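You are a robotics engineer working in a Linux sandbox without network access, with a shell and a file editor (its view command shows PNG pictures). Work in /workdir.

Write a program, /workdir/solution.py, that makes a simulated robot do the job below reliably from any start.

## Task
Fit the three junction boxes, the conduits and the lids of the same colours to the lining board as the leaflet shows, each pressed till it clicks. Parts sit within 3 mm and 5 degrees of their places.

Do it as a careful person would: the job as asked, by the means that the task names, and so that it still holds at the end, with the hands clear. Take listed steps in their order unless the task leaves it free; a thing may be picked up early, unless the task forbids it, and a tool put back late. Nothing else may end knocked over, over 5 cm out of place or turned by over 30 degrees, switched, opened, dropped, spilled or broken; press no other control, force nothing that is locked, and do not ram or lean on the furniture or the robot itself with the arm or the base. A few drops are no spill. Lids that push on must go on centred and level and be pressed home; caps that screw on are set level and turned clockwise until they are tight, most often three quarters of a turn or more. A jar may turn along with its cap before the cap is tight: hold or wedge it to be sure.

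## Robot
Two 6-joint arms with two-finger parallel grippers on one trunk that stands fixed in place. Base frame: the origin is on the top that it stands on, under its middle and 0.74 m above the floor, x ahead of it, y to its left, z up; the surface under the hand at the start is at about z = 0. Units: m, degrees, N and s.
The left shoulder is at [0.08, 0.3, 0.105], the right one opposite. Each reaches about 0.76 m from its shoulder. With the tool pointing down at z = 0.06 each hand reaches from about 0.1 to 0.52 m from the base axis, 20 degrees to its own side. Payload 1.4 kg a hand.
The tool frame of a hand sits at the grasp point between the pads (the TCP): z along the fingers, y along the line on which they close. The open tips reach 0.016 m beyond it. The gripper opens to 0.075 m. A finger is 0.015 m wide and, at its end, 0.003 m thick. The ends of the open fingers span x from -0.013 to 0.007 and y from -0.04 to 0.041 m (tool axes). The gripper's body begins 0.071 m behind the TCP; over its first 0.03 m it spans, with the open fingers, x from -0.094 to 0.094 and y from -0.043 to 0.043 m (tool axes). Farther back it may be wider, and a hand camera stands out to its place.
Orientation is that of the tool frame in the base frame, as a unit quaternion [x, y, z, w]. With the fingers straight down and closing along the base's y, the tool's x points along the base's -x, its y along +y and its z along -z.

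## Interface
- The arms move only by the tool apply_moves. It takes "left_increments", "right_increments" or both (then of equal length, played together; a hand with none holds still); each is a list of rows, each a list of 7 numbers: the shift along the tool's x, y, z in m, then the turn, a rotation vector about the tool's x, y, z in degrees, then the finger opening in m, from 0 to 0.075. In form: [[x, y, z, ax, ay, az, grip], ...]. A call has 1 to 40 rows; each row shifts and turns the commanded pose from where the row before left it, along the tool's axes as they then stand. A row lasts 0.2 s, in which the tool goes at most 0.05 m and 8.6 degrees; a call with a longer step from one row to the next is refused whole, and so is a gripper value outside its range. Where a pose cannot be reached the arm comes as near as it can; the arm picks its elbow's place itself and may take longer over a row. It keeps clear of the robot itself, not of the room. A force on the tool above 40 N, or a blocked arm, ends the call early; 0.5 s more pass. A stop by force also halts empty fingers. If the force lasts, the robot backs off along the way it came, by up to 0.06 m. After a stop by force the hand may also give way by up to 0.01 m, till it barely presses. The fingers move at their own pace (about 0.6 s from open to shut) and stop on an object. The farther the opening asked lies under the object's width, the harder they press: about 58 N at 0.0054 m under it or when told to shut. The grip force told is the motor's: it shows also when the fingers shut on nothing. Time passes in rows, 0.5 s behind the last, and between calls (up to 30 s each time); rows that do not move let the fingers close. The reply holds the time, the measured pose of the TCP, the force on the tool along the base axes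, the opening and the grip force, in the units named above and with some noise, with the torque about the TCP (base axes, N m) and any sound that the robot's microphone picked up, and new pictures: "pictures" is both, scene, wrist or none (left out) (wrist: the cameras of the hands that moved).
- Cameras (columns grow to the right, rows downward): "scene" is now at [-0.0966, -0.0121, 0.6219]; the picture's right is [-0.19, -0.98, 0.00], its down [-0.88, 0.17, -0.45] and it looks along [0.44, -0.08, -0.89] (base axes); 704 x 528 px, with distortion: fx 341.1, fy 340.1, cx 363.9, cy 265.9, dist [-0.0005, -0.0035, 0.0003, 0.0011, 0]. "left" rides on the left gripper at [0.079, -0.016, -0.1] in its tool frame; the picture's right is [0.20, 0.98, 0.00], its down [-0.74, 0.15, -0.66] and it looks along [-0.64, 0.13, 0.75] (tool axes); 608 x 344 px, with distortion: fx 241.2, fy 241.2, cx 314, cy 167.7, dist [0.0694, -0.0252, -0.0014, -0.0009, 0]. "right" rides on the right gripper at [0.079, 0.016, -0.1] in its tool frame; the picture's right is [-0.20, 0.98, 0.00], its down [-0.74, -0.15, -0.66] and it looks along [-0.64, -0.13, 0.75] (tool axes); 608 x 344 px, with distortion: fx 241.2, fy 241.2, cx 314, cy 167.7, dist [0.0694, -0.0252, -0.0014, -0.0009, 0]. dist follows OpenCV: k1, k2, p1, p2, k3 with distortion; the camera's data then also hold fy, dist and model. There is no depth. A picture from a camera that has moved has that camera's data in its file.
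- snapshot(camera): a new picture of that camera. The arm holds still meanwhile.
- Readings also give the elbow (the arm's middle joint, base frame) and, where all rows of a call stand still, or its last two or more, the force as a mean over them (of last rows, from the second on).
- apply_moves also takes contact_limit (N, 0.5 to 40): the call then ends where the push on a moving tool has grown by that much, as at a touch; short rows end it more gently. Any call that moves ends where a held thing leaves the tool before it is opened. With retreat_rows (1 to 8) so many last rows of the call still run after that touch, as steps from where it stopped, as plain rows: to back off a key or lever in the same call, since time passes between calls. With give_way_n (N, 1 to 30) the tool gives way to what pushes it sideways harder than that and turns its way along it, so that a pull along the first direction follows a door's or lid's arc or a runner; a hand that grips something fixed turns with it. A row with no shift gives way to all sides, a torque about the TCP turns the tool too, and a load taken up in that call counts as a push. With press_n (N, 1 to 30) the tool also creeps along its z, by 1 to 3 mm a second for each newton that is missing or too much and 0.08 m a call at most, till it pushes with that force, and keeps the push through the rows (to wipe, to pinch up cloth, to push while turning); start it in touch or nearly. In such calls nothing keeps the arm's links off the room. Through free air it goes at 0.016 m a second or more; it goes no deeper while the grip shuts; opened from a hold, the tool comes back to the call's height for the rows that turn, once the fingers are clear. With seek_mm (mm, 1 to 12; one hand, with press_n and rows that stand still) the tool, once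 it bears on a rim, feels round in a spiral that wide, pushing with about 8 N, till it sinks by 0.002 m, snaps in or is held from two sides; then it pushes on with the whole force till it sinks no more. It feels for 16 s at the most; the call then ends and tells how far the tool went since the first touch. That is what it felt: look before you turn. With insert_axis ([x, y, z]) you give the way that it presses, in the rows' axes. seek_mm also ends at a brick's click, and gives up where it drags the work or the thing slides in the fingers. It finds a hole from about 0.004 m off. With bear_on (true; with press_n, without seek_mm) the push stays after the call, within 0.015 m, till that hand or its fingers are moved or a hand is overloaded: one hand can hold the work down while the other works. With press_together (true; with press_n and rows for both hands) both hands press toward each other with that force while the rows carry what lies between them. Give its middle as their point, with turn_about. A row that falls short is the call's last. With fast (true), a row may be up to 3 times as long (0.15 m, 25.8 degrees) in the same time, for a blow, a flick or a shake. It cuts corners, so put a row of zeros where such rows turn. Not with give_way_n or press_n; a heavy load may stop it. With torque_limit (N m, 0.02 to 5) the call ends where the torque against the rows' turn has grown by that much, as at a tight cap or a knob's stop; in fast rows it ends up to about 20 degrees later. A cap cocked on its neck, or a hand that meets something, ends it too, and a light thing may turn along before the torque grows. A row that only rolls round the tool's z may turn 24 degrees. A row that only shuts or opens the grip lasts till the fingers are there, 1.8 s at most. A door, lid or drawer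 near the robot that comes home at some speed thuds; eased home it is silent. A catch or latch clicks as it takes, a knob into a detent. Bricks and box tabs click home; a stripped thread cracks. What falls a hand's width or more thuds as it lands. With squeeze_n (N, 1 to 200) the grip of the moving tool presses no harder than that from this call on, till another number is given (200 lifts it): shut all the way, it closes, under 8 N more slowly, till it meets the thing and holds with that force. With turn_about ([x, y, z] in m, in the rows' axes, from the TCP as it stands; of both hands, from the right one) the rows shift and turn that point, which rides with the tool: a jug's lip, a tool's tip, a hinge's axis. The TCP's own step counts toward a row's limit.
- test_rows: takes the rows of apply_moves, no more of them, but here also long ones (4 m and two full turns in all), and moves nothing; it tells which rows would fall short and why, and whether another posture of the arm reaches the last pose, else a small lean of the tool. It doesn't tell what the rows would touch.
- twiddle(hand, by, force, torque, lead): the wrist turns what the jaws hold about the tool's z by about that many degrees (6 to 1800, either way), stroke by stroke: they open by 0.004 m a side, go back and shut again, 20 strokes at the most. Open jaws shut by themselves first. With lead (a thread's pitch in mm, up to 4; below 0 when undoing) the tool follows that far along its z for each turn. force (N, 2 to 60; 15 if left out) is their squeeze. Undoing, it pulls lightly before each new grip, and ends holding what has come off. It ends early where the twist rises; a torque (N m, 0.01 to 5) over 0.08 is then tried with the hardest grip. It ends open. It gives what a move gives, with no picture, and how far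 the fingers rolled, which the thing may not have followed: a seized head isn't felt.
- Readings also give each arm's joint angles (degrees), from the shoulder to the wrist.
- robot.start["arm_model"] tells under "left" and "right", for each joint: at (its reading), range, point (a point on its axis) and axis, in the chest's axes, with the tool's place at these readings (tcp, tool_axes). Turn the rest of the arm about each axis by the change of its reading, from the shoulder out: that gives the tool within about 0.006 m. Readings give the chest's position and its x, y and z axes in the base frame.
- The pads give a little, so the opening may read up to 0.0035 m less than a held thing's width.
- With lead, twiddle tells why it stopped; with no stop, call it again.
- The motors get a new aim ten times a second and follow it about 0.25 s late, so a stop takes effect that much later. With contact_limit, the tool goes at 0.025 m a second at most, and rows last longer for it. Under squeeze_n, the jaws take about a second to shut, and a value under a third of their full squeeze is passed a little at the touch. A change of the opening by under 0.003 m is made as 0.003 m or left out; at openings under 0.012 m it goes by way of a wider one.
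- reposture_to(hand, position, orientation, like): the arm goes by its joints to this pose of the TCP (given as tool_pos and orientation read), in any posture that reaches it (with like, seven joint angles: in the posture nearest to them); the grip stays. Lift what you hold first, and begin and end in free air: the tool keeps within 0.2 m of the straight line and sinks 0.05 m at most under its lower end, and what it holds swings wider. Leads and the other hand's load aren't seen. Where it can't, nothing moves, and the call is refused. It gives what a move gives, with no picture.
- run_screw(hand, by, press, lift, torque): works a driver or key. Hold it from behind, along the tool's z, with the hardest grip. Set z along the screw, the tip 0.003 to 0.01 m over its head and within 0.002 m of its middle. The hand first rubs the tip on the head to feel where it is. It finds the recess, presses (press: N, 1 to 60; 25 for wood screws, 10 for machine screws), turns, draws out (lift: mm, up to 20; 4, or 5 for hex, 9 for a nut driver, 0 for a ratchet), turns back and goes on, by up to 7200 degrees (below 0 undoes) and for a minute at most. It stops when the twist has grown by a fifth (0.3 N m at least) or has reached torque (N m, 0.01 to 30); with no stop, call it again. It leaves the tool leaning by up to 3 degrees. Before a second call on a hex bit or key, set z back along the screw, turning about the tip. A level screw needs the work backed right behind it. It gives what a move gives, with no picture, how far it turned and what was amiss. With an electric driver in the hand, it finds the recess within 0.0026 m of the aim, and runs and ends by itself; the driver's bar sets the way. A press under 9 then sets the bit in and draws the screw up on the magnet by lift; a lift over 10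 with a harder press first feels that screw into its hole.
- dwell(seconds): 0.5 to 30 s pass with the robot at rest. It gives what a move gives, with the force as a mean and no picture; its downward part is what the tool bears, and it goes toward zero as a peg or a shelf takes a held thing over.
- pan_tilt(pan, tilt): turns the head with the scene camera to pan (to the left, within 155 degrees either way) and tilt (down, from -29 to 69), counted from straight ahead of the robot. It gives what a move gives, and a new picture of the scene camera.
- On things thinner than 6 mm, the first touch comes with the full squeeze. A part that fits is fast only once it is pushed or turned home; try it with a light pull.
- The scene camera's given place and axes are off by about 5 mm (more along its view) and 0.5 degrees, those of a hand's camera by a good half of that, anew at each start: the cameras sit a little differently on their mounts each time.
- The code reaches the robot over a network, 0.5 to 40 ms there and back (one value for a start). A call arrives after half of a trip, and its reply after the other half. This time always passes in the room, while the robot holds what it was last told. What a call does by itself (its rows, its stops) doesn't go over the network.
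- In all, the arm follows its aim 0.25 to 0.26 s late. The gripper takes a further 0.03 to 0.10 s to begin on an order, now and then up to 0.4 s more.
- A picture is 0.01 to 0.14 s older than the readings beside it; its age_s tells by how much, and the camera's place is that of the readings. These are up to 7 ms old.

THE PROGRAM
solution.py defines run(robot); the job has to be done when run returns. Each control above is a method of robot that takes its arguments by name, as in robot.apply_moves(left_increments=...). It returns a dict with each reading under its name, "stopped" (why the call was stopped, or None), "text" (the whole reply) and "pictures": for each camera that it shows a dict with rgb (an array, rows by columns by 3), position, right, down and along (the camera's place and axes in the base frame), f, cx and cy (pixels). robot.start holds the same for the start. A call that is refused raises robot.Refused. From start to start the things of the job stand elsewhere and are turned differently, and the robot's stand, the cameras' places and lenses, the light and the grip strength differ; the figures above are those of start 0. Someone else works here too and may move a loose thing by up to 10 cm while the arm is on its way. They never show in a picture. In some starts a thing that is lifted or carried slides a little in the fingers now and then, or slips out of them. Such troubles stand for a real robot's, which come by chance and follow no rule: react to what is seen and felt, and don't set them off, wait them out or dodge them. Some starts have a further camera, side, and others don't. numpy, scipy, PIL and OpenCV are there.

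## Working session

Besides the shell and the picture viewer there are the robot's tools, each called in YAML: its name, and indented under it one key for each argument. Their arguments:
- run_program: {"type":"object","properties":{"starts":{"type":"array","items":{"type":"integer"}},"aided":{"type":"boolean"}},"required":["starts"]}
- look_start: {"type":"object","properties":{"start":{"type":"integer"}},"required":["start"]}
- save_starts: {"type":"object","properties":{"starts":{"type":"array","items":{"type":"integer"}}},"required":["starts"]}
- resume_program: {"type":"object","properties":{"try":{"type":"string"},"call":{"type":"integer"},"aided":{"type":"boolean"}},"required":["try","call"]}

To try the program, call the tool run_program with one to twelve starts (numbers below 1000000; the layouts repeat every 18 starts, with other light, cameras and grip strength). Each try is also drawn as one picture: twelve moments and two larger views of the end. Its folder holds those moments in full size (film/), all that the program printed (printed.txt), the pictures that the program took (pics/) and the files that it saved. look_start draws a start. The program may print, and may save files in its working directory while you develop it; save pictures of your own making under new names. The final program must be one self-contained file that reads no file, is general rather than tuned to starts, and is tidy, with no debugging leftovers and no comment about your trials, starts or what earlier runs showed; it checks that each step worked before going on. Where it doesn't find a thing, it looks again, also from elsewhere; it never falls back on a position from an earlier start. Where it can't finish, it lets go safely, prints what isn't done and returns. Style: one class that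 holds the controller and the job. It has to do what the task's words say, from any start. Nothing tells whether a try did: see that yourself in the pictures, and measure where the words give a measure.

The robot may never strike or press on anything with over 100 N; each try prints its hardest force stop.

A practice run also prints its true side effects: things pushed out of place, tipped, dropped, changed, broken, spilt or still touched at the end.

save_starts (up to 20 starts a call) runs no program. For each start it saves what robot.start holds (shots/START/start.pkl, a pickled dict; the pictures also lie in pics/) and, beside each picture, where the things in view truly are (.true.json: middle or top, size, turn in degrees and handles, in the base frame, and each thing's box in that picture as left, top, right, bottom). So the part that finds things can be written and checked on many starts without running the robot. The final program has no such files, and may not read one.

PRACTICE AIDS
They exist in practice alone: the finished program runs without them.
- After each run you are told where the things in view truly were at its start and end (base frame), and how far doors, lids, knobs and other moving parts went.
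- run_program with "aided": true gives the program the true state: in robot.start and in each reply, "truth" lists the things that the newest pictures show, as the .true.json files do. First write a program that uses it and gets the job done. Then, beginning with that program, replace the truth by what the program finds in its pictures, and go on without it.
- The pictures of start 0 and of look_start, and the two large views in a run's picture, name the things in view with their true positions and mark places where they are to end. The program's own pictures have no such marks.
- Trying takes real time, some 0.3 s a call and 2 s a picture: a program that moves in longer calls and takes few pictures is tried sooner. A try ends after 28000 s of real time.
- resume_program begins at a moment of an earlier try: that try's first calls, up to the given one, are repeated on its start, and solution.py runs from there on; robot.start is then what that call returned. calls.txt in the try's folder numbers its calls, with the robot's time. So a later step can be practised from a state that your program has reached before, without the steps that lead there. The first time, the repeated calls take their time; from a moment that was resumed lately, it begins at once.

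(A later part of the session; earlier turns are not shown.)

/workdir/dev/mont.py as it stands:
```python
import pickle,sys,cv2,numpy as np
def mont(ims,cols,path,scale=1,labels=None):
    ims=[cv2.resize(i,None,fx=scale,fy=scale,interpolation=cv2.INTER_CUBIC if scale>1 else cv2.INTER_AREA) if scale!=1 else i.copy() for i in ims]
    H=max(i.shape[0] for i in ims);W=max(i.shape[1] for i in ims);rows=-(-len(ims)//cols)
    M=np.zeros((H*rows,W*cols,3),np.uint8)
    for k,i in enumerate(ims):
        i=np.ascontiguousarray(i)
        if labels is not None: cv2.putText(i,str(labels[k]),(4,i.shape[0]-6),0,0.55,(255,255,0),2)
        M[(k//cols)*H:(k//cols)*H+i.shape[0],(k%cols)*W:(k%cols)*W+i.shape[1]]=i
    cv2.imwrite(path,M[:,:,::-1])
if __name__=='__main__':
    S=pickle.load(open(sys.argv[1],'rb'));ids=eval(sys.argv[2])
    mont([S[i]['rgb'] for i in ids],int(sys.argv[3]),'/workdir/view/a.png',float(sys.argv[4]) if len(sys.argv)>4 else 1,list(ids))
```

```bash
cd /workdir; cat src/h_handle.py
```

```text
    # ------------------------------------------------------------ handling

    def held_pose(self, part):
        return self.tool_pose(part.holder) @ inv(part.grasp)

    def opening_for(self, hand, part, tool):
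        """An opening that leaves the fingers as far from the part as from its neighbours."""
        joints = self.joints_for(hand, np.array([self.backed_off(tool, lift) for lift in (0.006, 0.02, part.hover)]))
        room = self.room(hand, joints, part.width, self.standing(part)).min()
        return part.width + np.clip(np.nan_to_num(room), 0.005, 0.018)

    def inspect(self, hand, part, afresh=False, **options):
        """Look at a loose part with the hand's camera; `afresh`, one that had a setback may lie any way."""
        picture = self.take_picture(hand)
        if afresh and part.failures:
            self.sight_fallen(picture, part)
        if not self.sight(picture, part, **options):
            part.pose = None
            raise Setback('it is not where it was seen')

    def approach(self, part):
        """Look down on a part with the hand that suits it, and measure its pose; returns the plan for carrying it."""
        carry, conduit = self.plan(part), part.kind == 'conduit'
        for _ in range(3):
            hand = carry.hand
            self.take_up(hand)
            self.opening[hand] = WIDEST
            self.travel(hand, self.vantage(hand, part, part.pose @ carry.turn @ carry.grasp))
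            self.inspect(hand, part, afresh=True, guesses=part.guesses, by_end=conduit)
            carry = self.plan(part, hand)
            if carry.hand == hand:
                part.doubt = np.minimum(part.doubt, spread((0.3, 4, 2) if conduit else 4, 3))
                return carry
        raise Setback('neither hand suits it')

    def hover(self, hand, part, grip):
        """Stand exactly over a part, and see last of all that it is still there."""
        self.opening[hand] = self.opening_for(hand, part, part.pose @ grip)
        self.travel(hand, self.joints_for(hand, self.backed_off(part.pose @ grip, part.hover)))
        self.inspect(hand, part)
        for _ in range(3):
            above = self.backed_off(part.pose @ grip, part.hover)
            self.settle(hand, above)
            self.inspect(hand, part)
            if apart(above, self.backed_off(part.pose @ grip, part.hover))[0] < 0.003:
                return
        raise Setback('it does not stay in one place')

    def pick_up(self, part, carry):
        """Close the fingers on a part, feel that they have it, and lift it."""
        hand = carry.hand
        self.hover(hand, part, carry.turn @ carry.grasp)
        tool, opening = part.pose @ carry.turn @ carry.grasp, self.opening[hand]
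        if not self.reach(hand, tool):
            raise Setback('the fingers met something')
        self.set_fingers(hand, 0, GENTLE)
        if not self.holds(hand, part):
            self.set_fingers(hand, opening)
            part.pose = None
            raise Setback('the fingers missed it')
        part.holder = hand
        part.grasp = part.taken = carry.grasp @ twist(between(tool, self.tool_pose(hand)) * (1, 0, 1, 0, 1, 0))
        self.glide(hand, shift(z=0.8 * part.hover) @ self.tool_pose(hand))

    def holds(self, hand, part):
        return abs(self.reply[hand + '_finger_gap'] - part.width + 0.001) < 0.004

    def line_up(self, hand, part, pose):
        """Bring a held part exactly to a pose over the board, looking at both; one that failed twice may go by feel."""
        known = len(part.failures) > 1
        for _ in range(4):
            picture = self.take_picture(hand)
            known |= self.sight_load(picture, part)
            if not known or not self.holds(hand, part):
                raise Setback('it is not seen in the hand')
            self.sight(picture, self.board)
            for box in self.parts[:3]:
                if box.fitted and apart(box.pose, pose)[0] < 0.17:
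                    self.sight(picture, box)
            miss = between(pose, self.held_pose(part))
            if norm(miss[:2]) < 0.0012 and abs(miss[2]) < 0.004 and np.degrees(norm(miss[3:])) < 1:
                return
            self.settle(hand, pose @ part.grasp)

    def feel_in(self, part, seat, reach):
        """Circle a part under a light push at the height where it may get caught, so that it drops in."""
        time, phase = np.linspace(0, 1, 22), np.arange(22) * 2 * np.pi / 7
        swell = np.minimum(np.minimum(1, 0.3 + 2 * time), 4 * (1 - time))
        x, y = reach * swell * np.array(part.sway)[:, None] * (np.cos(phase), np.sin(phase))
        poses = seat @ shift(x, y, part.catch - 0.002) @ rz(2 * swell * np.sin(0.7 * phase))
        self.bear_down(part, poses, 3, 1.2 * swell)

    def over_seat(self, part):
        return self.held_pose(part)[2, 3] - self.seat(part)[2, 3]

    def press(self, hand, part, seat):
        """Push a part down harder and harder, rocking it at last, till it has clicked and stays so."""
        still, angles = np.array([seat] * 6), 0.05 * np.sin(np.linspace(0, 2 * np.pi, 13))
        rocking = seat @ twist(np.outer(angles, np.r_[0, 0, 0, part.grasp[:3, 1]]))
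        self.bear_down(part, shift(z=np.linspace(part.catch - 0.003, 0, 6)) @ seat, 4, 0.5)
        for force, poses in (*product((8, 12, 16, 20, 25), [still]), *product((25, 30, 35), [rocking])):
            self.bear_down(part, poses, force, np.linspace(1, 0, len(poses)))
            if self.clicked:
                self.ease(hand)
            if self.clicked or self.over_seat(part) > min(0.005, 0.6 * part.catch):
                break
        return self.clicked

    def ease(self, hand):
        """Take the push off without pulling: the aim comes back to where the arm is."""
        for _ in range(3):
            self.follow(hand, [self.joints(hand)] * 2)

    def let_go(self, hand, part):
        """Open the fingers as far as there is room, and draw them off."""
        widening = self.opening_for(hand, part, self.tool_pose(hand)) - part.width
        part.pose, part.holder = self.held_pose(part), None
        self.set_fingers(hand, self.reply[hand + '_finger_gap'] + 0.001 + widening)
        self.glide(hand, self.backed_off(self.tool_pose(hand), part.hover))

    def set_down(self, hand, part, site):
        """Put a part on the table; one that hangs askew in the fingers is let go a little higher."""
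        self.travel(hand, self.joints_for(hand, shift(z=0.04) @ site @ part.grasp))
        self.settle(hand, shift(z=0.03) @ site @ part.grasp)
        square = self.holds(hand, part) and self.sight_load(self.take_picture(hand), part)
        self.glide(hand, shift(z=-0.004 if square else part.hover / 2) @ site @ part.grasp, step=0.004)
        self.ease(hand)
        self.let_go(hand, part)
        part.pose, part.doubt = site, ON_TABLE
        self.inspect(hand, part, afresh=site[2, 2] < 0.99)

    def mind_overhang(self, hand, part):
        """A conduit that got caught has swivelled: the end that rose sticks out farther than was thought."""
        slope = self.held_pose(part)[2, 0]
        if self.sight_load(self.take_picture(hand), part):
            back = shift(-0.003 * np.clip((self.held_pose(part)[2, 0] - slope) / 0.05, -1, 1))
            part.grasp, part.taken = back @ part.grasp, back @ part.taken

    def insert(self, hand, part, seat):
        """Line a held part up over its seat, feel it in and press it till it clicks; feel wider if it does not."""
        x, y, z = self.board.pose[:3, :3] @ part.gate
        self.travel(hand, self.joints_for(hand, shift(x, y, z + 0.012) @ seat @ part.grasp))
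        self.set_fingers(hand, 0)
        for reach in (1, 1.4, 1.8):
            self.line_up(hand, part, shift(x, y, z) @ seat)
            room = self.room(hand, self.joints_for(hand, seat @ part.grasp), part.width, self.standing())
            if room < 0.0005 and len(part.failures) < 2:
                raise Setback('it sits badly in the hand')
            self.clicked = False
            descent = shift((x, 0), (y, 0), part.catch + np.array([0.006, -0.001])) @ seat
            self.glide(hand, *descent @ part.grasp, step=0.004)
            self.feel_in(part, seat, reach)
            if self.press(hand, part, seat):
                self.let_go(hand, part)
                return
            self.glide(hand, shift(x, y, z + 0.004) @ seat @ part.grasp)
            if part.kind == 'conduit':
                self.mind_overhang(hand, part)
        raise Setback('it does not go in')

    def check(self, hand, part, seat):
        """See that a part which has been let go sits in its place."""
        for again in (False, True):
            part.pose, part.doubt = seat, spread((2, 2, 2), (2, 2, 2))
            if again:
                self.travel(hand, self.vantage(hand, part, seat @ part.grasp))
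            picture = self.take_picture(hand)
            self.sight(picture, self.board)
            if self.sight(picture, part, part.guesses):
                distance, angle = apart(seat, part.pose)
                if self.clicked and distance < 0.003 and angle < 5:
                    part.pose, part.doubt, part.fitted = seat, spread(0.5, 0.5), True
                    return
        raise Setback('it does not sit in its place')

    def fit(self, part):
        """Carry a part to its seat, by way of the table if it has to be taken anew, and press it home."""
        for _ in range(4):
            carry = self.approach(part)
            self.pick_up(part, carry)
            if carry.final:
                self.insert(carry.hand, part, carry.target)
                self.check(carry.hand, part, carry.target)
                return
            self.set_down(carry.hand, part, carry.target)
        raise Setback('no grasp takes it to its seat')

    # ------------------------------------------------------------ the whole job

    def free_hands(self):
        """Draw the hands up, and put down on the table whatever they hold."""
        self.reply = self.robot.dwell(seconds=1.5)  # fingers that lost their part take a moment to shut
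        for hand in set(SIDE) - self.parked:
            part = self.load(hand)
            if part is not None and self.reply[hand + '_finger_gap'] < 0.0015:
                part.pose = part.holder = None
            if self.load(hand) is None:
                self.set_fingers(hand, max(self.opening[hand], self.reply[hand + '_finger_gap'] + 0.005))
            above = self.backed_off(self.tool_pose(hand), 0.04)
            if above[2, 3] < 0.16 and slack(self.joints_for(hand, above)) > -3:
                self.glide(hand, above)
            if self.load(hand) is not None:
                free = self.rate(hand, part, self.free_sites(part, resting_tilt(part)), part.grasp[None])
                back = self.rate(hand, part, part.pose, part.grasp[None])
                self.set_down(hand, part, (free if free.cost < back.cost + 5 else back).pose[0])

    def lower_loads(self):
        """Lower a part that can be carried nowhere till it touches something, and let it go there."""
        for part in filter(None, map(self.load, SIDE)):
            below = shift(z=part.rest - self.held_pose(part)[2, 3]) @ self.tool_pose(part.holder)
            self.glide(part.holder, below, contact_limit=8)
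            self.let_go(part.holder, part)

    def succeeds(self, label, step):
        """Try a step; it also fails if the robot refuses a call or a computation finds no solution."""
        try:
            step()
        except (Setback, self.robot.Refused, ValueError) as setback:
            print(f'{label}: {setback}')
            return False
        return True

    def attempt(self, part, again):
        """Find a part and fit it; after a setback, first clear the hands and survey the table anew."""
        if again:
            self.free_hands()
        if again or self.board.pose is None:
            self.survey()
        if part.pose is None:
            self.search(part)
        self.fit(part)

    def persist(self, part):
        """Fit a part, trying anew after each setback; False if all attempts fail."""
        for number in range(ATTEMPTS):
            if self.succeeds(part.name, partial(self.attempt, part, again=number > 0)):
                return True
            part.failures += part.plans[-1:]
        return False

    def work(self):
        """Fit the parts in their order for as long as that works, and end with empty hands, folded away."""
        for part in self.parts:
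            if not self.persist(part):
                break
        for step in (self.free_hands, self.lower_loads, self.park):
            self.succeeds('standing down', step)
        undone = [part.name for part in self.parts if not part.fitted]
        print('Not done: ' + ', '.join(undone) if undone else 'All parts are fitted.')
```

```bash
cd /workdir; ./mk r17 && tail -c 300 solution.py; tail -c 120 src/h_handle.py | od -c | tail -4; od -c dev/final_tail.py | head -3
```

```text
n(robot):
    F=Dropper(Spy(robot));F.rng=np.random.default_rng(int(robot.start['pictures']['scene']['rgb'].sum()));F.count={}
    try:
        for p in F.parts[:3]+F.parts[6:]:
            try: ok=F.persist(p)
            except KeyError: print('FAILED',p.name);F.free_hands()
    finally: F.save()
0000120   i   f       u   n   d   o   n   e       e   l   s   e       '
0000140   A   l   l       p   a   r   t   s       a   r   e       f   i
0000160   t   t   e   d   .   '   )  \n
0000170
0000000  \n  \n   d   e   f       r   u   n   (   r   o   b   o   t   )
0000020   :  \n                   F   i   t   t   e   r   (   r   o   b
0000040   o   t   )   .   w   o   r   k   (   )  \n
```

run_program:
  starts: [307,64,65,66,67,68]
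  aided: true

```text
start 307: the program ran to its end; ended at 1083 s after 532 calls; force stops 0; side effects: none; picture: runs/054_start307/film.png
truly, at the start (base frame, m): junction box middle [0.284, -0.375, 0.027], turned -162.0 degrees; box lid middle [0.15, -0.426, 0.014], turned -17.0 degrees; junction box middle [0.549, -0.406, 0.027], turned -130.0 degrees; box lid middle [0.198, -0.556, 0.014], turned -36.0 degrees; junction box middle [0.41, -0.445, 0.027], turned 3.0 degrees; box lid middle [0.312, -0.6, 0.014], turned -82.0 degrees; long conduit middle [0.36, 0.306, 0.022], turned 0.0 degrees; medium conduit middle [0.36, 0.244, 0.022], turned 0.0 degrees; short conduit middle [0.433, 0.145, 0.012], turned 144.0 degrees; insulating tape middle [0.71, 0.4, 0.01], turned -90.0 degrees; leaflet middle [0.614, -0.051, 0.133], turned -99.0 degrees
truly, at the end (base frame, m): junction box middle [0.255, 0.03, 0.056], turned -90.0 degrees; box lid middle [0.258, 0.034, 0.096], turned 93.0 degrees; junction box middle [0.255, -0.23, 0.056], turned -90.0 degrees; box lid middle [0.25, -0.219, 0.096], turned -4.0 degrees; junction box middle [0.395, -0.23, 0.056], turned -90.0 degrees; box lid middle [0.395, -0.23, 0.09], turned 1.0 degrees; long conduit middle [0.36, 0.306, 0.022], turned 0.0 degrees; medium conduit middle [0.36, 0.244, 0.022], turned 0.0 degrees; short conduit middle [0.433, 0.145, 0.012], turned 144.0 degrees; leaflet middle [0.614, -0.051, 0.133], turned -99.0 degrees
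orange lid: let go
orange lid: it is not where it was seen
orange lid: it is not where it was seen
FAILED orange lid
blue lid: let go
blue lid: it is not where it was seen
blue lid: it is not where it was seen
FAILED blue lid
green lid: let go

start 64: the program ran to its end; ended at 1560 s after 689 calls; force stops 0; side effects: none; picture: runs/054_start64/film.png
truly, at the start (base frame, m): junction box middle [0.304, -0.144, 0.027], turned 35.0 degrees; box lid middle [0.301, -0.384, 0.014], turned 32.0 degrees; junction box middle [0.449, -0.364, 0.027], turned -102.0 degrees; box lid middle [0.181, -0.258, 0.014], turned -33.0 degrees; junction box middle [0.125, -0.094, 0.027], turned -7.0 degrees; box lid middle [0.451, -0.252, 0.014], turned 4.0 degrees; long conduit middle [0.367, 0.55, 0.01], turned 154.0 degrees; medium conduit middle [0.31, 0.444, 0.022], turned 0.0 degrees; short conduit middle [0.222, 0.335, 0.01], turned 62.0 degrees; leaflet middle [0.542, 0.19, 0.133], turned -84.0 degrees; insulating tape middle [0.66, 0.6, 0.01], turned -90.0 degrees
truly, at the end (base frame, m): junction box middle [0.205, 0.23, 0.056], turned -90.0 degrees; box lid middle [0.205, 0.233, 0.094], turned -178.0 degrees; junction box middle [0.205, -0.03, 0.056], turned -90.0 degrees; box lid middle [0.207, -0.039, 0.093], turned 171.0 degrees; junction box middle [0.345, -0.03, 0.056], turned -90.0 degrees; box lid middle [0.341, -0.039, 0.094], turned 18.0 degrees; long conduit middle [0.367, 0.55, 0.01], turned 154.0 degrees; medium conduit middle [0.31, 0.444, 0.022], turned 0.0 degrees; short conduit middle [0.222, 0.335, 0.01], turned 62.0 degrees; leaflet middle [0.542, 0.19, 0.133], turned -84.0 degrees
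blue box: it does not go in
orange lid: let go
orange lid: it is not where it was seen
orange lid: it is not where it was seen
FAILED orange lid
blue lid: let go
blue lid: it is not where it was seen
blue lid: it is not where it was seen
FAILED blue lid
green lid: let go
green lid: it is not where it was seen
green lid: it is not where it was seen
FAILED green lid

start 65: the program ran to its end; ended at 1050 s after 534 calls; force stops 0; side effects: none; picture: runs/054_start65/film.png
truly, at the start (base frame, m): junction box middle [0.321, -0.402, 0.027], turned 31.0 degrees; box lid middle [0.344, -0.593, 0.014], turned -6.0 degrees; junction box middle [0.554, -0.305, 0.027], turned -50.0 degrees; box lid middle [0.233, -0.566, 0.014], turned 120.0 degrees; junction box middle [0.561, -0.407, 0.027], turned -66.0 degrees; box lid middle [0.154, -0.368, 0.014], turned 159.0 degrees; long conduit middle [0.36, 0.306, 0.022], turned 0.0 degrees; medium conduit middle [0.377, 0.393, 0.01], turned 151.0 degrees; short conduit middle [0.258, 0.203, 0.01], turned 104.0 degrees; leaflet middle [0.566, 0.015, 0.133], turned -92.0 degrees; insulating tape middle [0.71, 0.4, 0.01], turned -90.0 degrees
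truly, at the end (base frame, m): junction box middle [0.255, 0.03, 0.056], turned -90.0 degrees; box lid middle [0.255, 0.03, 0.09], turned 90.0 degrees; junction box middle [0.255, -0.23, 0.056], turned -90.0 degrees; box lid middle [0.255, -0.23, 0.09], turned 180.0 degrees; junction box middle [0.395, -0.23, 0.056], turned -90.0 degrees; box lid middle [0.154, -0.368, 0.014], turned 159.0 degrees; long conduit middle [0.36, 0.306, 0.022], turned 0.0 degrees; medium conduit middle [0.377, 0.393, 0.01], turned 151.0 degrees; short conduit middle [0.258, 0.203, 0.01], turned 104.0 degrees; leaflet middle [0.566, 0.015, 0.133], turned -92.0 degrees
orange lid: let go
blue lid: let go
green lid: it is not to be seen
green lid: it is not to be seen
green lid: it is not to be seen
FAILED green lid

start 66: the program ran to its end; ended at 1430 s after 633 calls; force stops 0; side effects: none; picture: runs/054_start66/film.png
truly, at the start (base frame, m): junction box middle [0.065, -0.126, 0.027], turned -156.0 degrees; box lid middle [0.209, -0.259, 0.014], turned -17.0 degrees; junction box middle [0.416, -0.226, 0.027], turned 111.0 degrees; box lid middle [0.446, -0.342, 0.014], turned 1.0 degrees; junction box middle [0.323, -0.194, 0.027], turned 171.0 degrees; box lid middle [0.535, -0.216, 0.014], turned -135.0 degrees; long conduit middle [0.311, 0.58, 0.01], turned 11.0 degrees; medium conduit middle [0.357, 0.341, 0.01], turned 0.0 degrees; short conduit middle [0.36, 0.384, 0.022], turned -90.0 degrees; leaflet middle [0.566, 0.061, 0.133], turned -88.0 degrees
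truly, at the end (base frame, m): junction box middle [0.255, 0.23, 0.056], turned -90.0 degrees; box lid middle [0.255, 0.23, 0.09], turned -90.0 degrees; junction box middle [0.255, -0.03, 0.056], turned -90.0 degrees; box lid middle [0.258, -0.025, 0.096], turned 94.0 degrees; junction box middle [0.395, -0.03, 0.056], turned -90.0 degrees; box lid middle [0.389, -0.029, 0.094], turned -68.0 degrees; long conduit middle [0.311, 0.58, 0.01], turned 11.0 degrees; short conduit middle [0.36, 0.384, 0.022], turned -90.0 degrees; leaflet middle [0.566, 0.061, 0.133], turned -88.0 degrees
orange lid: let go
orange lid: it is not seen in the hand
blue lid: let go
blue lid: it is not where it was seen
blue lid: it is not where it was seen
FAILED blue lid
green lid: let go
green lid: it is not where it was seen
green lid: it is not where it was seen
FAILED green lid

start 67: the program ran to its end; ended at 1011 s after 478 calls; force stops 0; side effects: none; picture: runs/054_start67/film.png
truly, at the start (base frame, m): junction box middle [0.084, -0.105, 0.027], turned -104.0 degrees; box lid middle [0.445, -0.261, 0.014], turned 119.0 degrees; junction box middle [0.526, -0.447, 0.027], turned -168.0 degrees; box lid middle [0.332, -0.317, 0.014], turned 149.0 degrees; junction box middle [0.229, -0.233, 0.027], turned -74.0 degrees; box lid middle [0.204, -0.37, 0.014], turned 36.0 degrees; long conduit middle [0.3, 0.51, 0.01], turned -4.0 degrees; medium conduit middle [0.36, 0.394, 0.022], turned 0.0 degrees; short conduit middle [0.473, 0.349, 0.01], turned -92.0 degrees; leaflet middle [0.603, 0.088, 0.133], turned -90.0 degrees; insulating tape middle [0.71, 0.55, 0.01], turned -90.0 degrees
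truly, at the end (base frame, m): junction box middle [0.255, 0.18, 0.056], turned -90.0 degrees; box lid middle [0.255, 0.18, 0.09], turned -180.0 degrees; junction box middle [0.255, -0.08, 0.056], turned -90.0 degrees; box lid middle [0.255, -0.081, 0.094], turned -95.0 degrees; junction box middle [0.395, -0.08, 0.056], turned -90.0 degrees; box lid middle [0.395, -0.08, 0.09], turned 0.0 degrees; long conduit middle [0.3, 0.51, 0.01], turned -4.0 degrees; medium conduit middle [0.36, 0.394, 0.022], turned 0.0 degrees; short conduit middle [0.473, 0.349, 0.01], turned -92.0 degrees; leaflet middle [0.603, 0.088, 0.133], turned -90.0 degrees
orange lid: let go
blue lid: it is not where it was seen
blue lid: let go
blue lid: it is not where it was seen
FAILED blue lid
green lid: let go

start 68: the program ran to its end; ended at 1359 s after 636 calls; force stops 0; side effects: none; picture: runs/054_start68/film.png
truly, at the start (base frame, m): junction box middle [0.345, -0.18, 0.027], turned -152.0 degrees; box lid middle [0.566, -0.281, 0.014], turned 176.0 degrees; junction box middle [0.519, -0.186, 0.027], turned 46.0 degrees; box lid middle [0.158, 0.039, 0.014], turned -60.0 degrees; junction box middle [0.386, -0.352, 0.027], turned -152.0 degrees; box lid middle [0.044, -0.138, 0.014], turned 2.0 degrees; long conduit middle [0.346, 0.589, 0.01], turned -140.0 degrees; medium conduit middle [0.36, 0.444, 0.022], turned 0.0 degrees; short conduit middle [0.27, 0.36, 0.016], turned 90.0 degrees; leaflet middle [0.553, 0.148, 0.133], turned -84.0 degrees
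truly, at the end (base frame, m): junction box middle [0.255, 0.23, 0.056], turned -90.0 degrees; box lid middle [0.262, 0.225, 0.093], turned 28.0 degrees; junction box middle [0.255, -0.03, 0.056], turned -91.0 degrees; box lid middle [0.255, -0.03, 0.09], turned -91.0 degrees; junction box middle [0.395, -0.03, 0.056], turned -90.0 degrees; box lid middle [0.394, -0.031, 0.096], turned 103.0 degrees; long conduit middle [0.346, 0.589, 0.01], turned -140.0 degrees; medium conduit middle [0.36, 0.444, 0.022], turned 0.0 degrees; leaflet middle [0.553, 0.148, 0.133], turned -84.0 degrees
orange lid: let go
orange lid: it is not where it was seen
orange lid: it is not where it was seen
FAILED orange lid
blue lid: let go
blue lid: it is not where it was seen
green lid: let go
green lid: it is not where it was seen
green lid: it is not where it was seen
FAILED green lid
```

```bash
cd /workdir; cat dev/pm.py; grep -v "settle\|sight board" runs/054_start307/log.txt | sed 's/  */ /g' | cut -c1-190 | awk '/DROP orange/{f=1} f' | head -70
```

```text
import sys,cv2
from mont import mont
d='/workdir/runs/'+sys.argv[1]+'/pics/';n=sys.argv[2].split(',')
mont([cv2.imread(d+x+'.png')[:,:,::-1] for x in n],int(sys.argv[3]),'/workdir/view/a.png',float(sys.argv[4]),n)
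DROP orange lid [ 1.1 3.8 32.6 0.2 -0.4 3.3]
 #152 fingers 0.04 0.0395 0.0
 #154 fingers 0 0.0 40.9
SETBACK #154 orange lid let go
 #156 fingers 0.005 0.006 0.0
 pic33 #168 sight rack True fit 0.49 786 moved [ 2.5 1.4 0. 0. -0. -2.5] cam [0.4 0.1 1. 0.1 0.1 0.2]
 pic34 #168 sight blue lid True fit 0.97 135 moved [-1. -1.1 0. 0. -0. 3.3] cam [ 0.3 -0. 0. -0. -0. 0. ]
 pic34 #168 sight green lid True fit 0.96 127 moved [ 0.3 -1.6 0. 0. 0. -1. ] cam [ 0. -0.1 0. -0. -0. 0. ]
 pic39 fingers fit 0.81 126 [-1.3 -1.2 1.7 -0.2 0. 0.1]
 pic45 #195 sight orange lid True fit 0.54 65 moved [ 0.9 0.2 -0. 0. 0. 1.5] cam [-0.4 0.8 -0.4 -0.1 -0.1 -0. ]
 plan orange lid left tilt 0 final cost 0.1 q [-53. 25. 86. 55. 3. 13.] -> [-53. 9. 99. 59. 6. 22.] 0.2s
 vantage [ 0. 1. -19. 18. -0. -0.]
 pic46 FALLEN orange lid [0.36 0.36 0.35] False [296.3 -25.9 44.2 0. 0. 81.5] tilt 0 []
 pic46 #197 sight orange lid False fit 0.05 106 moved [ 0. -0. 0. -0. 0. 0.] cam [ 0. 0. -0. -0. 0. 0.]
SETBACK #197 orange lid it is not where it was seen
 #199 fingers 0.0799 0.0749 0.1
 pic47 #211 sight rack True fit 0.47 786 moved [ 2.6 1.4 0. 0. -0. -2.3] cam [0.4 0.1 0.8 0.1 0.1 0.2]
 pic48 #211 sight blue lid True fit 0.96 135 moved [ 0.1 -0.4 -0. 0. -0. 2.4] cam [ 0.2 -0. -0. -0. -0. -0. ]
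 pic48 #211 sight green lid True fit 0.83 126 moved [ 0.1 -0.4 0. 0. 0. -0.5] cam [ 0. -0. -0. -0. -0. -0.]
 pic56 #232 sight orange lid True fit 0.49 72 moved [ 1.1 -0.1 -0. 0. 0. 1.1] cam [-0.5 0.5 -0.3 -0.1 -0.1 -0. ]
 plan orange lid left tilt 0 final cost 0.2 q [-52. 26. 85. 58. -8. -32.] -> [-52. 9. 99. 59. -6. -22.] 0.2s
 vantage [ 0. 1. -19. 19. -0. -0.]
 pic57 FALLEN orange lid [0.08 0.08 0.07] False [296.6 -26.3 44.2 0. 0. 81.1] tilt 0 []
 pic57 #234 sight orange lid False fit 0.41 61 moved [ 0. 0. 0. -0. 0. 0.] cam [0. 0. 0. 0. 0. 0.]
SETBACK #234 orange lid it is not where it was seen
 #236 fingers 0.0799 0.0749 0.0
 pic58 #248 sight rack True fit 0.51 785 moved [ 3.1 1.4 0. -0. -0. 0. ] cam [0.4 0.1 0.5 0.1 0. 0.2]
 pic59 #248 sight blue lid True fit 0.95 135 moved [-0. -0.6 0. 0. -0. 2.7] cam [ 0.2 0. -0. -0. -0. 0. ]
 pic59 #248 sight green lid True fit 0.91 127 moved [ 0.3 -0.9 0. 0. 0. -0.5] cam [ 0. -0. 0. -0. -0. 0.]
 pic67 #269 sight orange lid True fit 0.52 71 moved [ 1.1 0.2 -0. 0. 0. 0.7] cam [-0.4 0.7 -0.3 -0.1 -0.1 -0. ]
 plan orange lid right tilt 0 final cost 0.3 q [ 48. 13. 102. 46. 3. -1.] -> [59. 16. 90. 55. 3. -2.] 0.1s
 vantage [ -0. -1. -17. 18. 0. 0.]
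 pic68 FALLEN orange lid [0.09 0.06 0.06] False [298. -27.9 44.2 0. 0. 80.7] tilt 0 []
 pic68 #275 sight orange lid False fit 0.00 142 moved [-0. -0. 0. 0. 0. 0.] cam [ 0. 0. -0. 0. 0. -0.]
SETBACK #275 orange lid it is not where it was seen
 #277 fingers 0.0796 0.0746 0.0
 plan blue lid right tilt 0 final cost 0.1 q [-62. 8. 117. 44. 5. 22.] -> [ 17. -15. 121. 63. -0. -20.] 0.1s
 vantage [ 2. 5. -18. 22. -4. -2.]
 pic69 #279 sight blue lid True fit 0.81 134 moved [-4.2 -3.2 0. 0. 0. 1.3] cam [ 0.3 -0.4 -0.2 0. 0. 0. ]
 plan blue lid right tilt 0 final cost -1.4 q [-63. 9. 116. 45. 5. 24.] -> [ 17. -15. 121. 63. -0. -20.] 0.1s
 pic70 #281 sight blue lid True fit 0.69 163 moved [ 0.5 0.1 0. 0. 0. -0.1] cam [-0.2 -0.2 0.1 -0.1 0. 0. ]
 pic71 #284 sight blue lid True fit 0.74 163 moved [-0.1 0.1 -0. 0. 0. -0.1] cam [-0. -0.1 0. -0.1 0. 0. ]
 #285 glide True err [-0.6 0.7 0. ] 0.18 F [0.9, -0.2, 1.5]
 #285 reach True err [-0.6 0.7 0. ] F [0.9, -0.2, 1.5]
 #286 fingers 0 0.0151 12.5
 #287 glide True err [ 0.7 -0.1 0.7] 0.19 F [0.3, 0.4, -2.9]
 #289 fingers 0 0.0146 52.7
DROP blue lid [-3.4 10.2 38.3 -0.1 0.5 -2. ]
 #291 fingers 0.04 0.0395 0.0
 #293 fingers 0 0.0 41.0
SETBACK #293 blue lid let go
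 #295 fingers 0.005 0.006 0.1
 pic72 #307 sight rack True fit 0.50 784 moved [ 2.8 1.7 0. 0. -0. -0. ] cam [0.4 0.1 0.5 0.1 0. 0.1]
 pic73 #307 sight green lid True fit 0.85 128 moved [ 0.6 -1.1 0. 0. 0. 0.1] cam [ 0.2 -0.1 -0. -0. -0. 0. ]
 pic81 #328 sight orange lid True fit 0.53 70 moved [ 1.1 0.1 -0. 0. 0. 0.8] cam [-0.4 0.5 -0.3 -0.1 -0.1 -0. ]
 pic85 #340 sight blue lid True fit 0.43 95 moved [-0.7 1.4 -0. 0. 0. 5.4] cam [-0.2 0.9 0.1 -0.1 -0. -0.1]
 plan blue lid right tilt 0 final cost 11.8 q [ 19. -11. 127. 46. 8. 18.] -> [ 21. -19. 124. 66. -12. -68.] 0.1s
 vantage [-13. -2. -21. 25. 3. -67.]
 pic86 FALLEN blue lid [0.34 0.26 0.22] False [ 292.7 -214.3 44.2 0. 0. 85.4] tilt 0 [[0.255, -0.23, 0.056]]
 pic86 #342 sight blue lid False fit 0.12 102 moved [ 0. 0. 0. -0. 0. -0.] cam [-0. -0. 0. -0. 0. -0.]
SETBACK #342 blue lid it is not where it was seen
 #344 fingers 0.0799 0.0749 0.0
 pic87 #356 sight rack True fit 0.47 784 moved [ 2.8 1.9 0. 0. -0. -0. ] cam [0.4 0.1 0.5 0.1 0. 0.1]
 pic88 #356 sight green lid True fit 0.85 128 moved [ 0.6 -1.4 0. 0. 0. 0.6] cam [ 0.2 -0.1 0. -0. -0. 0. ]
 pic100 #389 sight blue lid True fit 0.44 94 moved [-0.7 1.3 -0. 0. 0. 5.3] cam [-0.2 0.9 0.1 -0.1 -0. -0.1]
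 plan blue lid right tilt 0 final cost 12.1 q [ 26. -12. 128. 49. -19. -62.] -> [ 27. -25. 128. 60. -18. -58.] 0.1s
 vantage [-16. 15. -30. 32. 25. 14.]
 pic101 FALLEN blue lid [0.2 0.2 0.19] False [ 293.2 -214.2 44.2 0. 0. 85.3] tilt 0 [[0.255, -0.23, 0.056]]
 pic101 #391 sight blue lid False fit 0.20 102 moved [0. 0. 0. 0. 0. 0.] cam [ 0. -0. -0. -0. 0. -0.]
SETBACK #391 blue lid it is not where it was seen
```

```bash
cd /workdir; grep -v "settle\|sight board" runs/054_start65/log.txt | sed 's/  */ /g' | cut -c1-190 | grep -n "green lid\|SETBACK\|DROP\|CHECK" | head -40; sed -n 125,160p src/d_head.py
```

```text
48: CHECK orange box t 167.5 real 348
89: CHECK blue box t 267.7 real 555
117: CHECK green box t 332.7 real 683
129:DROP orange lid [ 0.5 14.8 41.2 0.5 -0.2 -4.8]
132:SETBACK #187 orange lid let go
163: CHECK orange lid t 546.2 real 1055
175:DROP blue lid [-1. -3.9 28.7 -0.1 0.4 -0.5]
178:SETBACK #294 blue lid let go
208: CHECK blue lid t 732.5 real 1380
209:SETBACK #391 green lid it is not to be seen
212:SETBACK #438 green lid it is not to be seen
215:SETBACK #485 green lid it is not to be seen
218:SETBACK #532 green lid it is not to be seen
        total, others = slopes @ doubt @ slopes.T + thing.doubt, self.scene(picture, thing)
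        rough = align(picture, [(thing.model, expected[0])] + others, total + spread(4, 0.5))
        fits = [track(picture, [(thing.model, expected[0] @ guess)] + others, carried(total, inv(guess)), rough @ guess)
                for guess in guesses]
        best = int(np.argmax([found.fit + 0.03 * (found is fits[0]) for found in fits]))
        found, guess = fits[best], guesses[best]
        if found.fit < least or found.count < 40:
            return False
        if by_end:
            slide = overhang(picture, [(thing.model, found.pose)] + others)
            if slide is None:
                return False
            found.pose = found.pose @ shift(slide)
            guess = shift((inv(expected[0]) @ found.pose)[0, 3])
        miss = between(expected[0], found.pose @ inv(guess))
        if thing is not self.board and miss @ inv(total) @ miss > 16:
            return False
        gain, pose = doubt @ slopes.T @ inv(total), thing.pose
        for _ in range(3):
            miss = between(inv(self.camera_pose(camera, picture.given, error)) @ pose, found.pose @ inv(guess))
            error, pose = error + gain @ miss, pose @ twist(thing.doubt @ inv(total) @ miss)
        self.error[camera], self.doubt[camera] = error, doubt - gain @ (total - carried(found.doubt, guess)) @ gain.T
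        thing.pose, picture.pose = pose @ guess, self.camera_pose(camera, picture.given, error)
        return True

    def sight_fallen(self, picture, part):
        """Find the pose of a part that may have fallen on something, or any way up, from many starts."""
        others, expected = self.scene(picture, part), inv(picture.pose) @ part.pose
        if part.kind == 'conduit':
            starts = inv(picture.pose) @ propped_poses(part, self.last_place['scene'][:3, 3])
        else:
            blob = blob_near(picture, others, part.material, expected[:3, 3])
            steps = np.random.default_rng(0).multivariate_normal(np.zeros(6), spread((7, 7, 4), (9, 9, 26)), 200)
            starts = [expected, *expected @ twist(steps), *outline_poses(picture, part.model, blob)]
        fits = [track(picture, [(part.model, start)] + others, spread(10, 10), reaches=(8, 6, 4, 2.5, 2))
                for start in starts]
```

```bash
cd /workdir; head -14 runs/054_start65/log.txt | sed 's/  */ /g' | cut -c1-190; ls runs/054_start65/pics | head -12; cd dev; f=$(ls ../runs/054_start65/pics | grep scene.png | sed 's/.png//' | sed -n '2,7p' | paste -sd,); echo $f; python3 pm.py 054_start65 $f 2 1.0
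```

```text
 pic2 #15 sight board True fit 0.86 498 moved [ 0.4 4.4 0. -0. 0. -0.4] cam [ 0.5 2.4 9.9 -0.4 -0.1 0.2]
 pic0 #15 sight board True fit 0.81 520 moved [ 0. 0. 0. -0. 0. -0.] cam [ 0.1 3.7 10.3 -0.2 -0.2 0.3]
 pic1 #15 sight board True fit 0.83 504 moved [ 0. 0. 0. 0. 0. -0.] cam [-0.7 6.1 12.9 -0.1 -0. 0.3]
 pic2 #15 sight board True fit 0.84 498 moved [ 0. 0. -0. 0. 0. -0.] cam [-1.1 4. 2.9 0.3 0.1 0.1]
 pic0 #15 sight rack True fit 0.63 780 moved [ 2.6 -1. 0. 0. -0. -0.4] cam [-0.6 2.5 2.5 0.2 0.2 -0. ]
 pic1 #15 sight orange box True fit 0.74 0.82 0.71 0.77 334 moved [ 0.1 -1.9 0. -0. 0. 92. ] cam [ 0.2 0.1 -0.1 0. -0. -0. ]
 pic1 #15 sight blue box True fit 0.91 0.81 0.71 0.82 415 moved [ 0.2 -0. -0. -0. -0. 1.6] cam [ 0. 0.1 -0. 0. -0. 0. ]
 pic1 #15 sight green box True fit 0.87 0.74 0.69 0.82 391 moved [-0.3 -0.6 -0. 0. -0. -1.9] cam [ 0. 0.1 -0. 0. -0. -0. ]
 pic1 #15 sight orange lid True fit 0.97 123 moved [ 1.7 -1.1 0. 0. 0. -2.8] cam [ 0. -0.2 0. -0. -0. 0. ]
 pic1 #15 sight blue lid True fit 0.91 127 moved [-0.3 -0.1 -0. 0. -0. -0.1] cam [-0. 0. -0. 0. 0. -0.]
 plan orange box right tilt 0 stage [100. 100. 12. 0. 0. -45.] cost 1.7 q [-25. 7. 117. 49. -5. -33.] -> [86. 32. 82. 60. 7. 48.] 0.9s
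 pic6 fingers fit 0.76 131 [ 3.5 7.1 0.5 -0. 0. -0.1]
 pic6 #30 sight board True fit 0.78 458 moved [-0. 0. -0. -0. -0. 0.] cam [-7.7 5.6 -0.6 1.7 -4. 2.8]
 pic7 #32 sight board True fit 0.76 452 moved [ 0. -0. 0. -0. -0. 0.] cam [ 0.8 -0. 0.8 -0.2 0.3 0.2]
000_left.json
000_left.png
000_right.json
000_right.png
000_scene.json
000_scene.png
009_scene.json
009_scene.png
011_scene.json
011_scene.png
012_scene.json
012_scene.png
009_scene,011_scene,012_scene,014_scene,015_scene,017_scene
```

View /workdir/view/a.png

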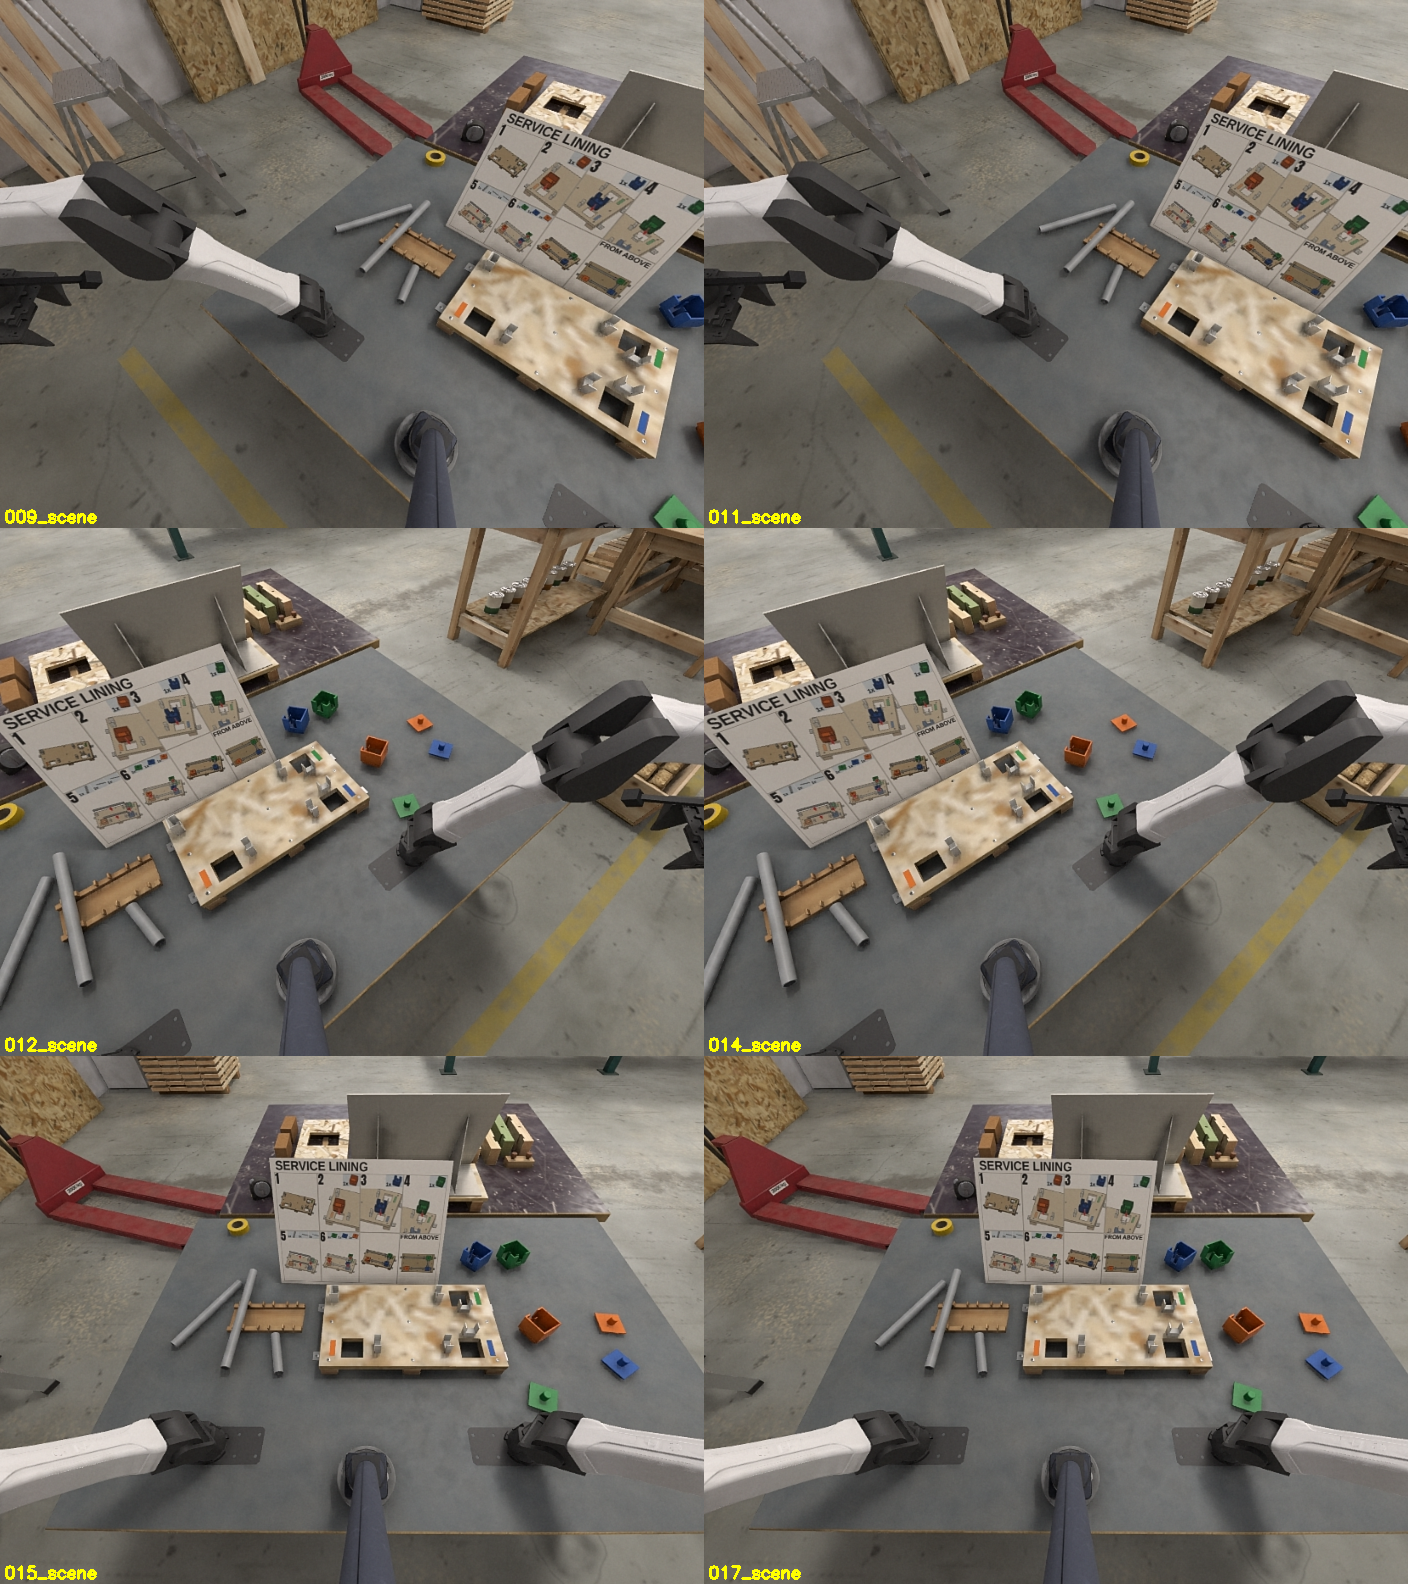

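```bash
cd /workdir; cat dev/t99.py dev/lib.py; sed -n 1,110p src/c_vision.py
```

```text
from t95 import *
import re
for run in sys.argv[1:]:
    L=open(f'../runs/{run}/log.txt').read()
    for m in re.finditer(r'pic(\d+) #\d+ sight (\w+ lid) True fit ([\d.]+).*\n CHECK',L):
        F,p,rgb,s=load(run,int(m[1]));part=next(x for x in F.parts if x.name==m[2]);F.sight(p,F.board);part.pose=F.seat(part);LAST.clear();t=time.time();F.sight_fallen(p,part)
        print(run,m[2],m[3],'%.0fs'%(time.time()-t),np.round(sorted([x.fit for x in LAST])[::-1][:3],2),xyz(inv(F.seat(part))@part.pose))
    load.__defaults__[0].clear()
import glob,pickle,sys,time,os
_src=''.join(open(f).read() for f in sorted(glob.glob('/workdir/src/[a-y]_*.py')))
open('/tmp/all_src.py','w').write(_src)
exec(compile(_src,'/tmp/all_src.py','exec'))
from mont import mont
np.set_printoptions(precision=4,suppress=True,linewidth=170)
def survey(s): return pickle.load(open(glob.glob(f'/workdir/runs/01[01]_start{s}/shots.pkl')[0],'rb'))
def draw(rgb,p,scene,scale=2,im=None,col=(255,0,255)):
    if im is None: im=cv2.resize(rgb,None,fx=scale,fy=scale,interpolation=cv2.INTER_CUBIC)
    e=visible_edges(p,scene,most=9000)
    if e is not None:
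        for u in e.pixels:
            x,y=np.round((u+0.5)*scale-0.5).astype(int);im[y:y+2,x:x+2]=col
    return im
def xyz(T): return np.r_[T[:3,3]*1000,Rotation.from_matrix(T[:3,:3]).as_euler('xyz',degrees=True)].round(1)
import json
def truth(s):
    out={}
    for f in glob.glob(f'/workdir/shots/{s%18}/pics/*.true.json'):
        for t in json.load(open(f))['things']: out[(t['name'],tuple(t['centre']))]=t
    if s>=18 and s<36:
        for sh in survey(s):
            T=sh['truth'];T=T['things'] if isinstance(T,dict) else T
            for t in T or []:
                if not any(k[0]==t['name'] and np.allclose(k[1],t['centre'],atol=0.005) for k in out): out[(t['name'],tuple(t['centre']))]=t
    return list(out.values())
_init=Fitter.__init__
def _named(s,r):
    _init(s,r)
    for n in('board','rack','leaflet','stand'): getattr(s,n).name=n
Fitter.__init__=_named
# ---------------------------------------------------------------- pictures
# A scene is a list of (model, pose in the camera's frame); the thing sought comes first.


def prepare(shot, camera):
    """A picture with its lens data and, for each material, how much each pixel looks like it."""
    rgb = shot['rgb'].astype(np.float32)
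    level = np.log(cv2.GaussianBlur(rgb, (0, 0), 0.8) + 6)
    level[..., 0] += 0.08 * ramp(rgb[..., 0], 244, 254) * (rgb[..., 1] < 200)
    red, blue, light = level[..., 0] - level[..., 1], level[..., 2] - level[..., 1], level.mean(2)
    exposed = (light > 3.5) & (light < 5.5)
    for radius in (0.25, 0.15, 0.08, 0.06):
        grey = exposed & (np.hypot(red, blue) < radius)
        if grey.any():
            red, blue = red - np.median(red[grey]), blue - np.median(blue[grey])
    looks = np.zeros((8,) + light.shape, np.float32)
    looks[ORANGE] = np.maximum(ramp(red, 0.32, 0.45), ramp(red + 0.6 * blue, 0.09, 0.17) * ramp(red, 0.12, 0.22))
    looks[ORANGE] *= ramp(-blue - 0.25 * red, 0, 0.06)
    looks[BLUE] = ramp(blue - red, 0.2, 0.45) * ramp(blue, 0.08, 0.2)
    looks[GREEN] = ramp(-red, 0.12, 0.35) * ramp(-blue, 0.05, 0.2)
    looks[WOOD] = ramp(red - blue, 0.08, 0.25) * ramp(red, -0.1, 0) * ramp(-blue - 0.25 * red, -0.06, 0)
    looks[WOOD] *= 1 - looks[ORANGE]
    looks[DARK] = 1.6 * ramp(-light, -5.1, -3.5)
    axes, _, back = np.linalg.svd(np.array([shot['right'], shot['down'], shot['along']]).T)
    given = shift(*shot['position'])
    given[:3, :3] = axes @ back
    lens = np.array([[shot['f'], 0, shot['cx']], [0, shot.get('fy', shot['f']), shot['cy']], [0, 0, 1.0]])
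    return SimpleNamespace(
        camera=camera, given=given, lens=lens, distortion=np.array(shot.get('dist', [0.0] * 5), float),
        size=np.array(light.shape[::-1]), looks=looks, light=light,
        sharp=np.log(cv2.GaussianBlur(rgb, (0, 0), 0.6) + 20))


def in_view(picture, things):
    """The scene of these things as the picture's camera sees it."""
    return [(thing.model, inv(picture.pose) @ thing.pose) for thing in things]


def project(picture, points):
    """The pixels of points in the camera's frame."""
    k1, k2, p1, p2, k3 = picture.distortion.tolist()
    depth = np.maximum(points[..., 2], 1e-3)
    x, y = points[..., 0] / depth, points[..., 1] / depth
    r = np.minimum(x * x + y * y, 3.0)
    gain = 1 + r * (k1 + r * (k2 + r * k3))
    x, y = x * gain + 2 * p1 * x * y + p2 * (r + 2 * x * x), y * gain + p1 * (r + 2 * y * y) + 2 * p2 * x * y
    return np.stack([x, y], -1) * picture.lens.diagonal()[:2] + picture.lens[:2, 2]


def rays(picture, pixels):
    """The lines of sight through these pixels, as points at unit depth."""
    pixels = np.asarray(pixels, float).reshape(-1, 1, 2)
    flat = cv2.undistortPoints(pixels, picture.lens, picture.distortion).reshape(-1, 2)
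    return np.c_[flat, np.ones(len(flat))]


def inside(picture, pixels, border=0):
    return ((pixels > border) & (pixels < picture.size - 1 - border)).all(-1)


def sample(image, pixels):
    return cv2.remap(image, pixels.astype(np.float32), None, cv2.INTER_LINEAR, borderMode=cv2.BORDER_REPLICATE)


def disc(width):
    return cv2.getStructuringElement(cv2.MORPH_ELLIPSE, (width, width))


def correlate(image, kernel):
    return cv2.filter2D(image, -1, kernel, borderType=cv2.BORDER_CONSTANT)


def ridges(light, cell):
    """How much each cell of a plan view looks like a light strip no wider than a conduit."""
    return ramp(cv2.morphologyEx(light, cv2.MORPH_TOPHAT, disc(2 * round(0.015 / cell) + 1)), 0.03, 0.15)


def plan_view(pictures, height, cell):
    """A grid over the table at this height, and a function that resamples one image a picture on it."""
    x, y = (np.arange(*span, cell) for span in TABLE)
    grid = np.stack(np.meshgrid(x, y, height, indexing='ij'), -1)[:, :, 0]
    pixels = [project(picture, move(inv(picture.pose), grid)) for picture in pictures]
    off_centre = np.array([abs(2 * at / picture.size - 1).max(-1) for picture, at in zip(pictures, pixels)])

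    def resample(images):
        layers = np.array([sample(image.astype(np.float32), at) for image, at in zip(images, pixels)])
        return np.take_along_axis(layers, off_centre.argmin(0)[None], 0)[0] * (off_centre.min(0) < 0.99)

    return grid, resample


def best_overlay(views, grid, patches, headings):
    """Score and pose at which weighted rectangles (view, weight, x0, x1, y0, y1) cover the most of plan views."""
    cell, best = 1000 * (grid[1, 0, 0] - grid[0, 0, 0]), (-np.inf, None)
    radius = int(np.hypot(*abs(np.array(patches)[:, 2:].reshape(-1, 2, 2)).max((0, 2))) / cell) + 1
    offsets = np.mgrid[-radius:radius + 1, -radius:radius + 1, 0:1].reshape(3, -1).T * cell
    for heading in headings:
        x, y, _ = move(rz(-heading), offsets).T.reshape(3, 2 * radius + 1, -1)
        kernels = np.zeros((len(views),) + x.shape, np.float32)
        for view, weight, x0, x1, y0, y1 in patches:
            within = ramp(np.array([np.minimum(x - x0, x1 - x), np.minimum(y - y0, y1 - y)]), -cell / 2, cell / 2)
            kernels[view] += weight * within[0] * within[1]
        score = sum(map(correlate, views, kernels)) / np.maximum(kernels, 0).sum()
        if score.max() > best[0]:
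            best = score.max(), shift(*grid.reshape(-1, 3)[score.argmax()]) @ rz(heading)
    return best


def cast(scene, directions):
    """Depth, material, surface normal and scene index of what each ray meets first."""
```

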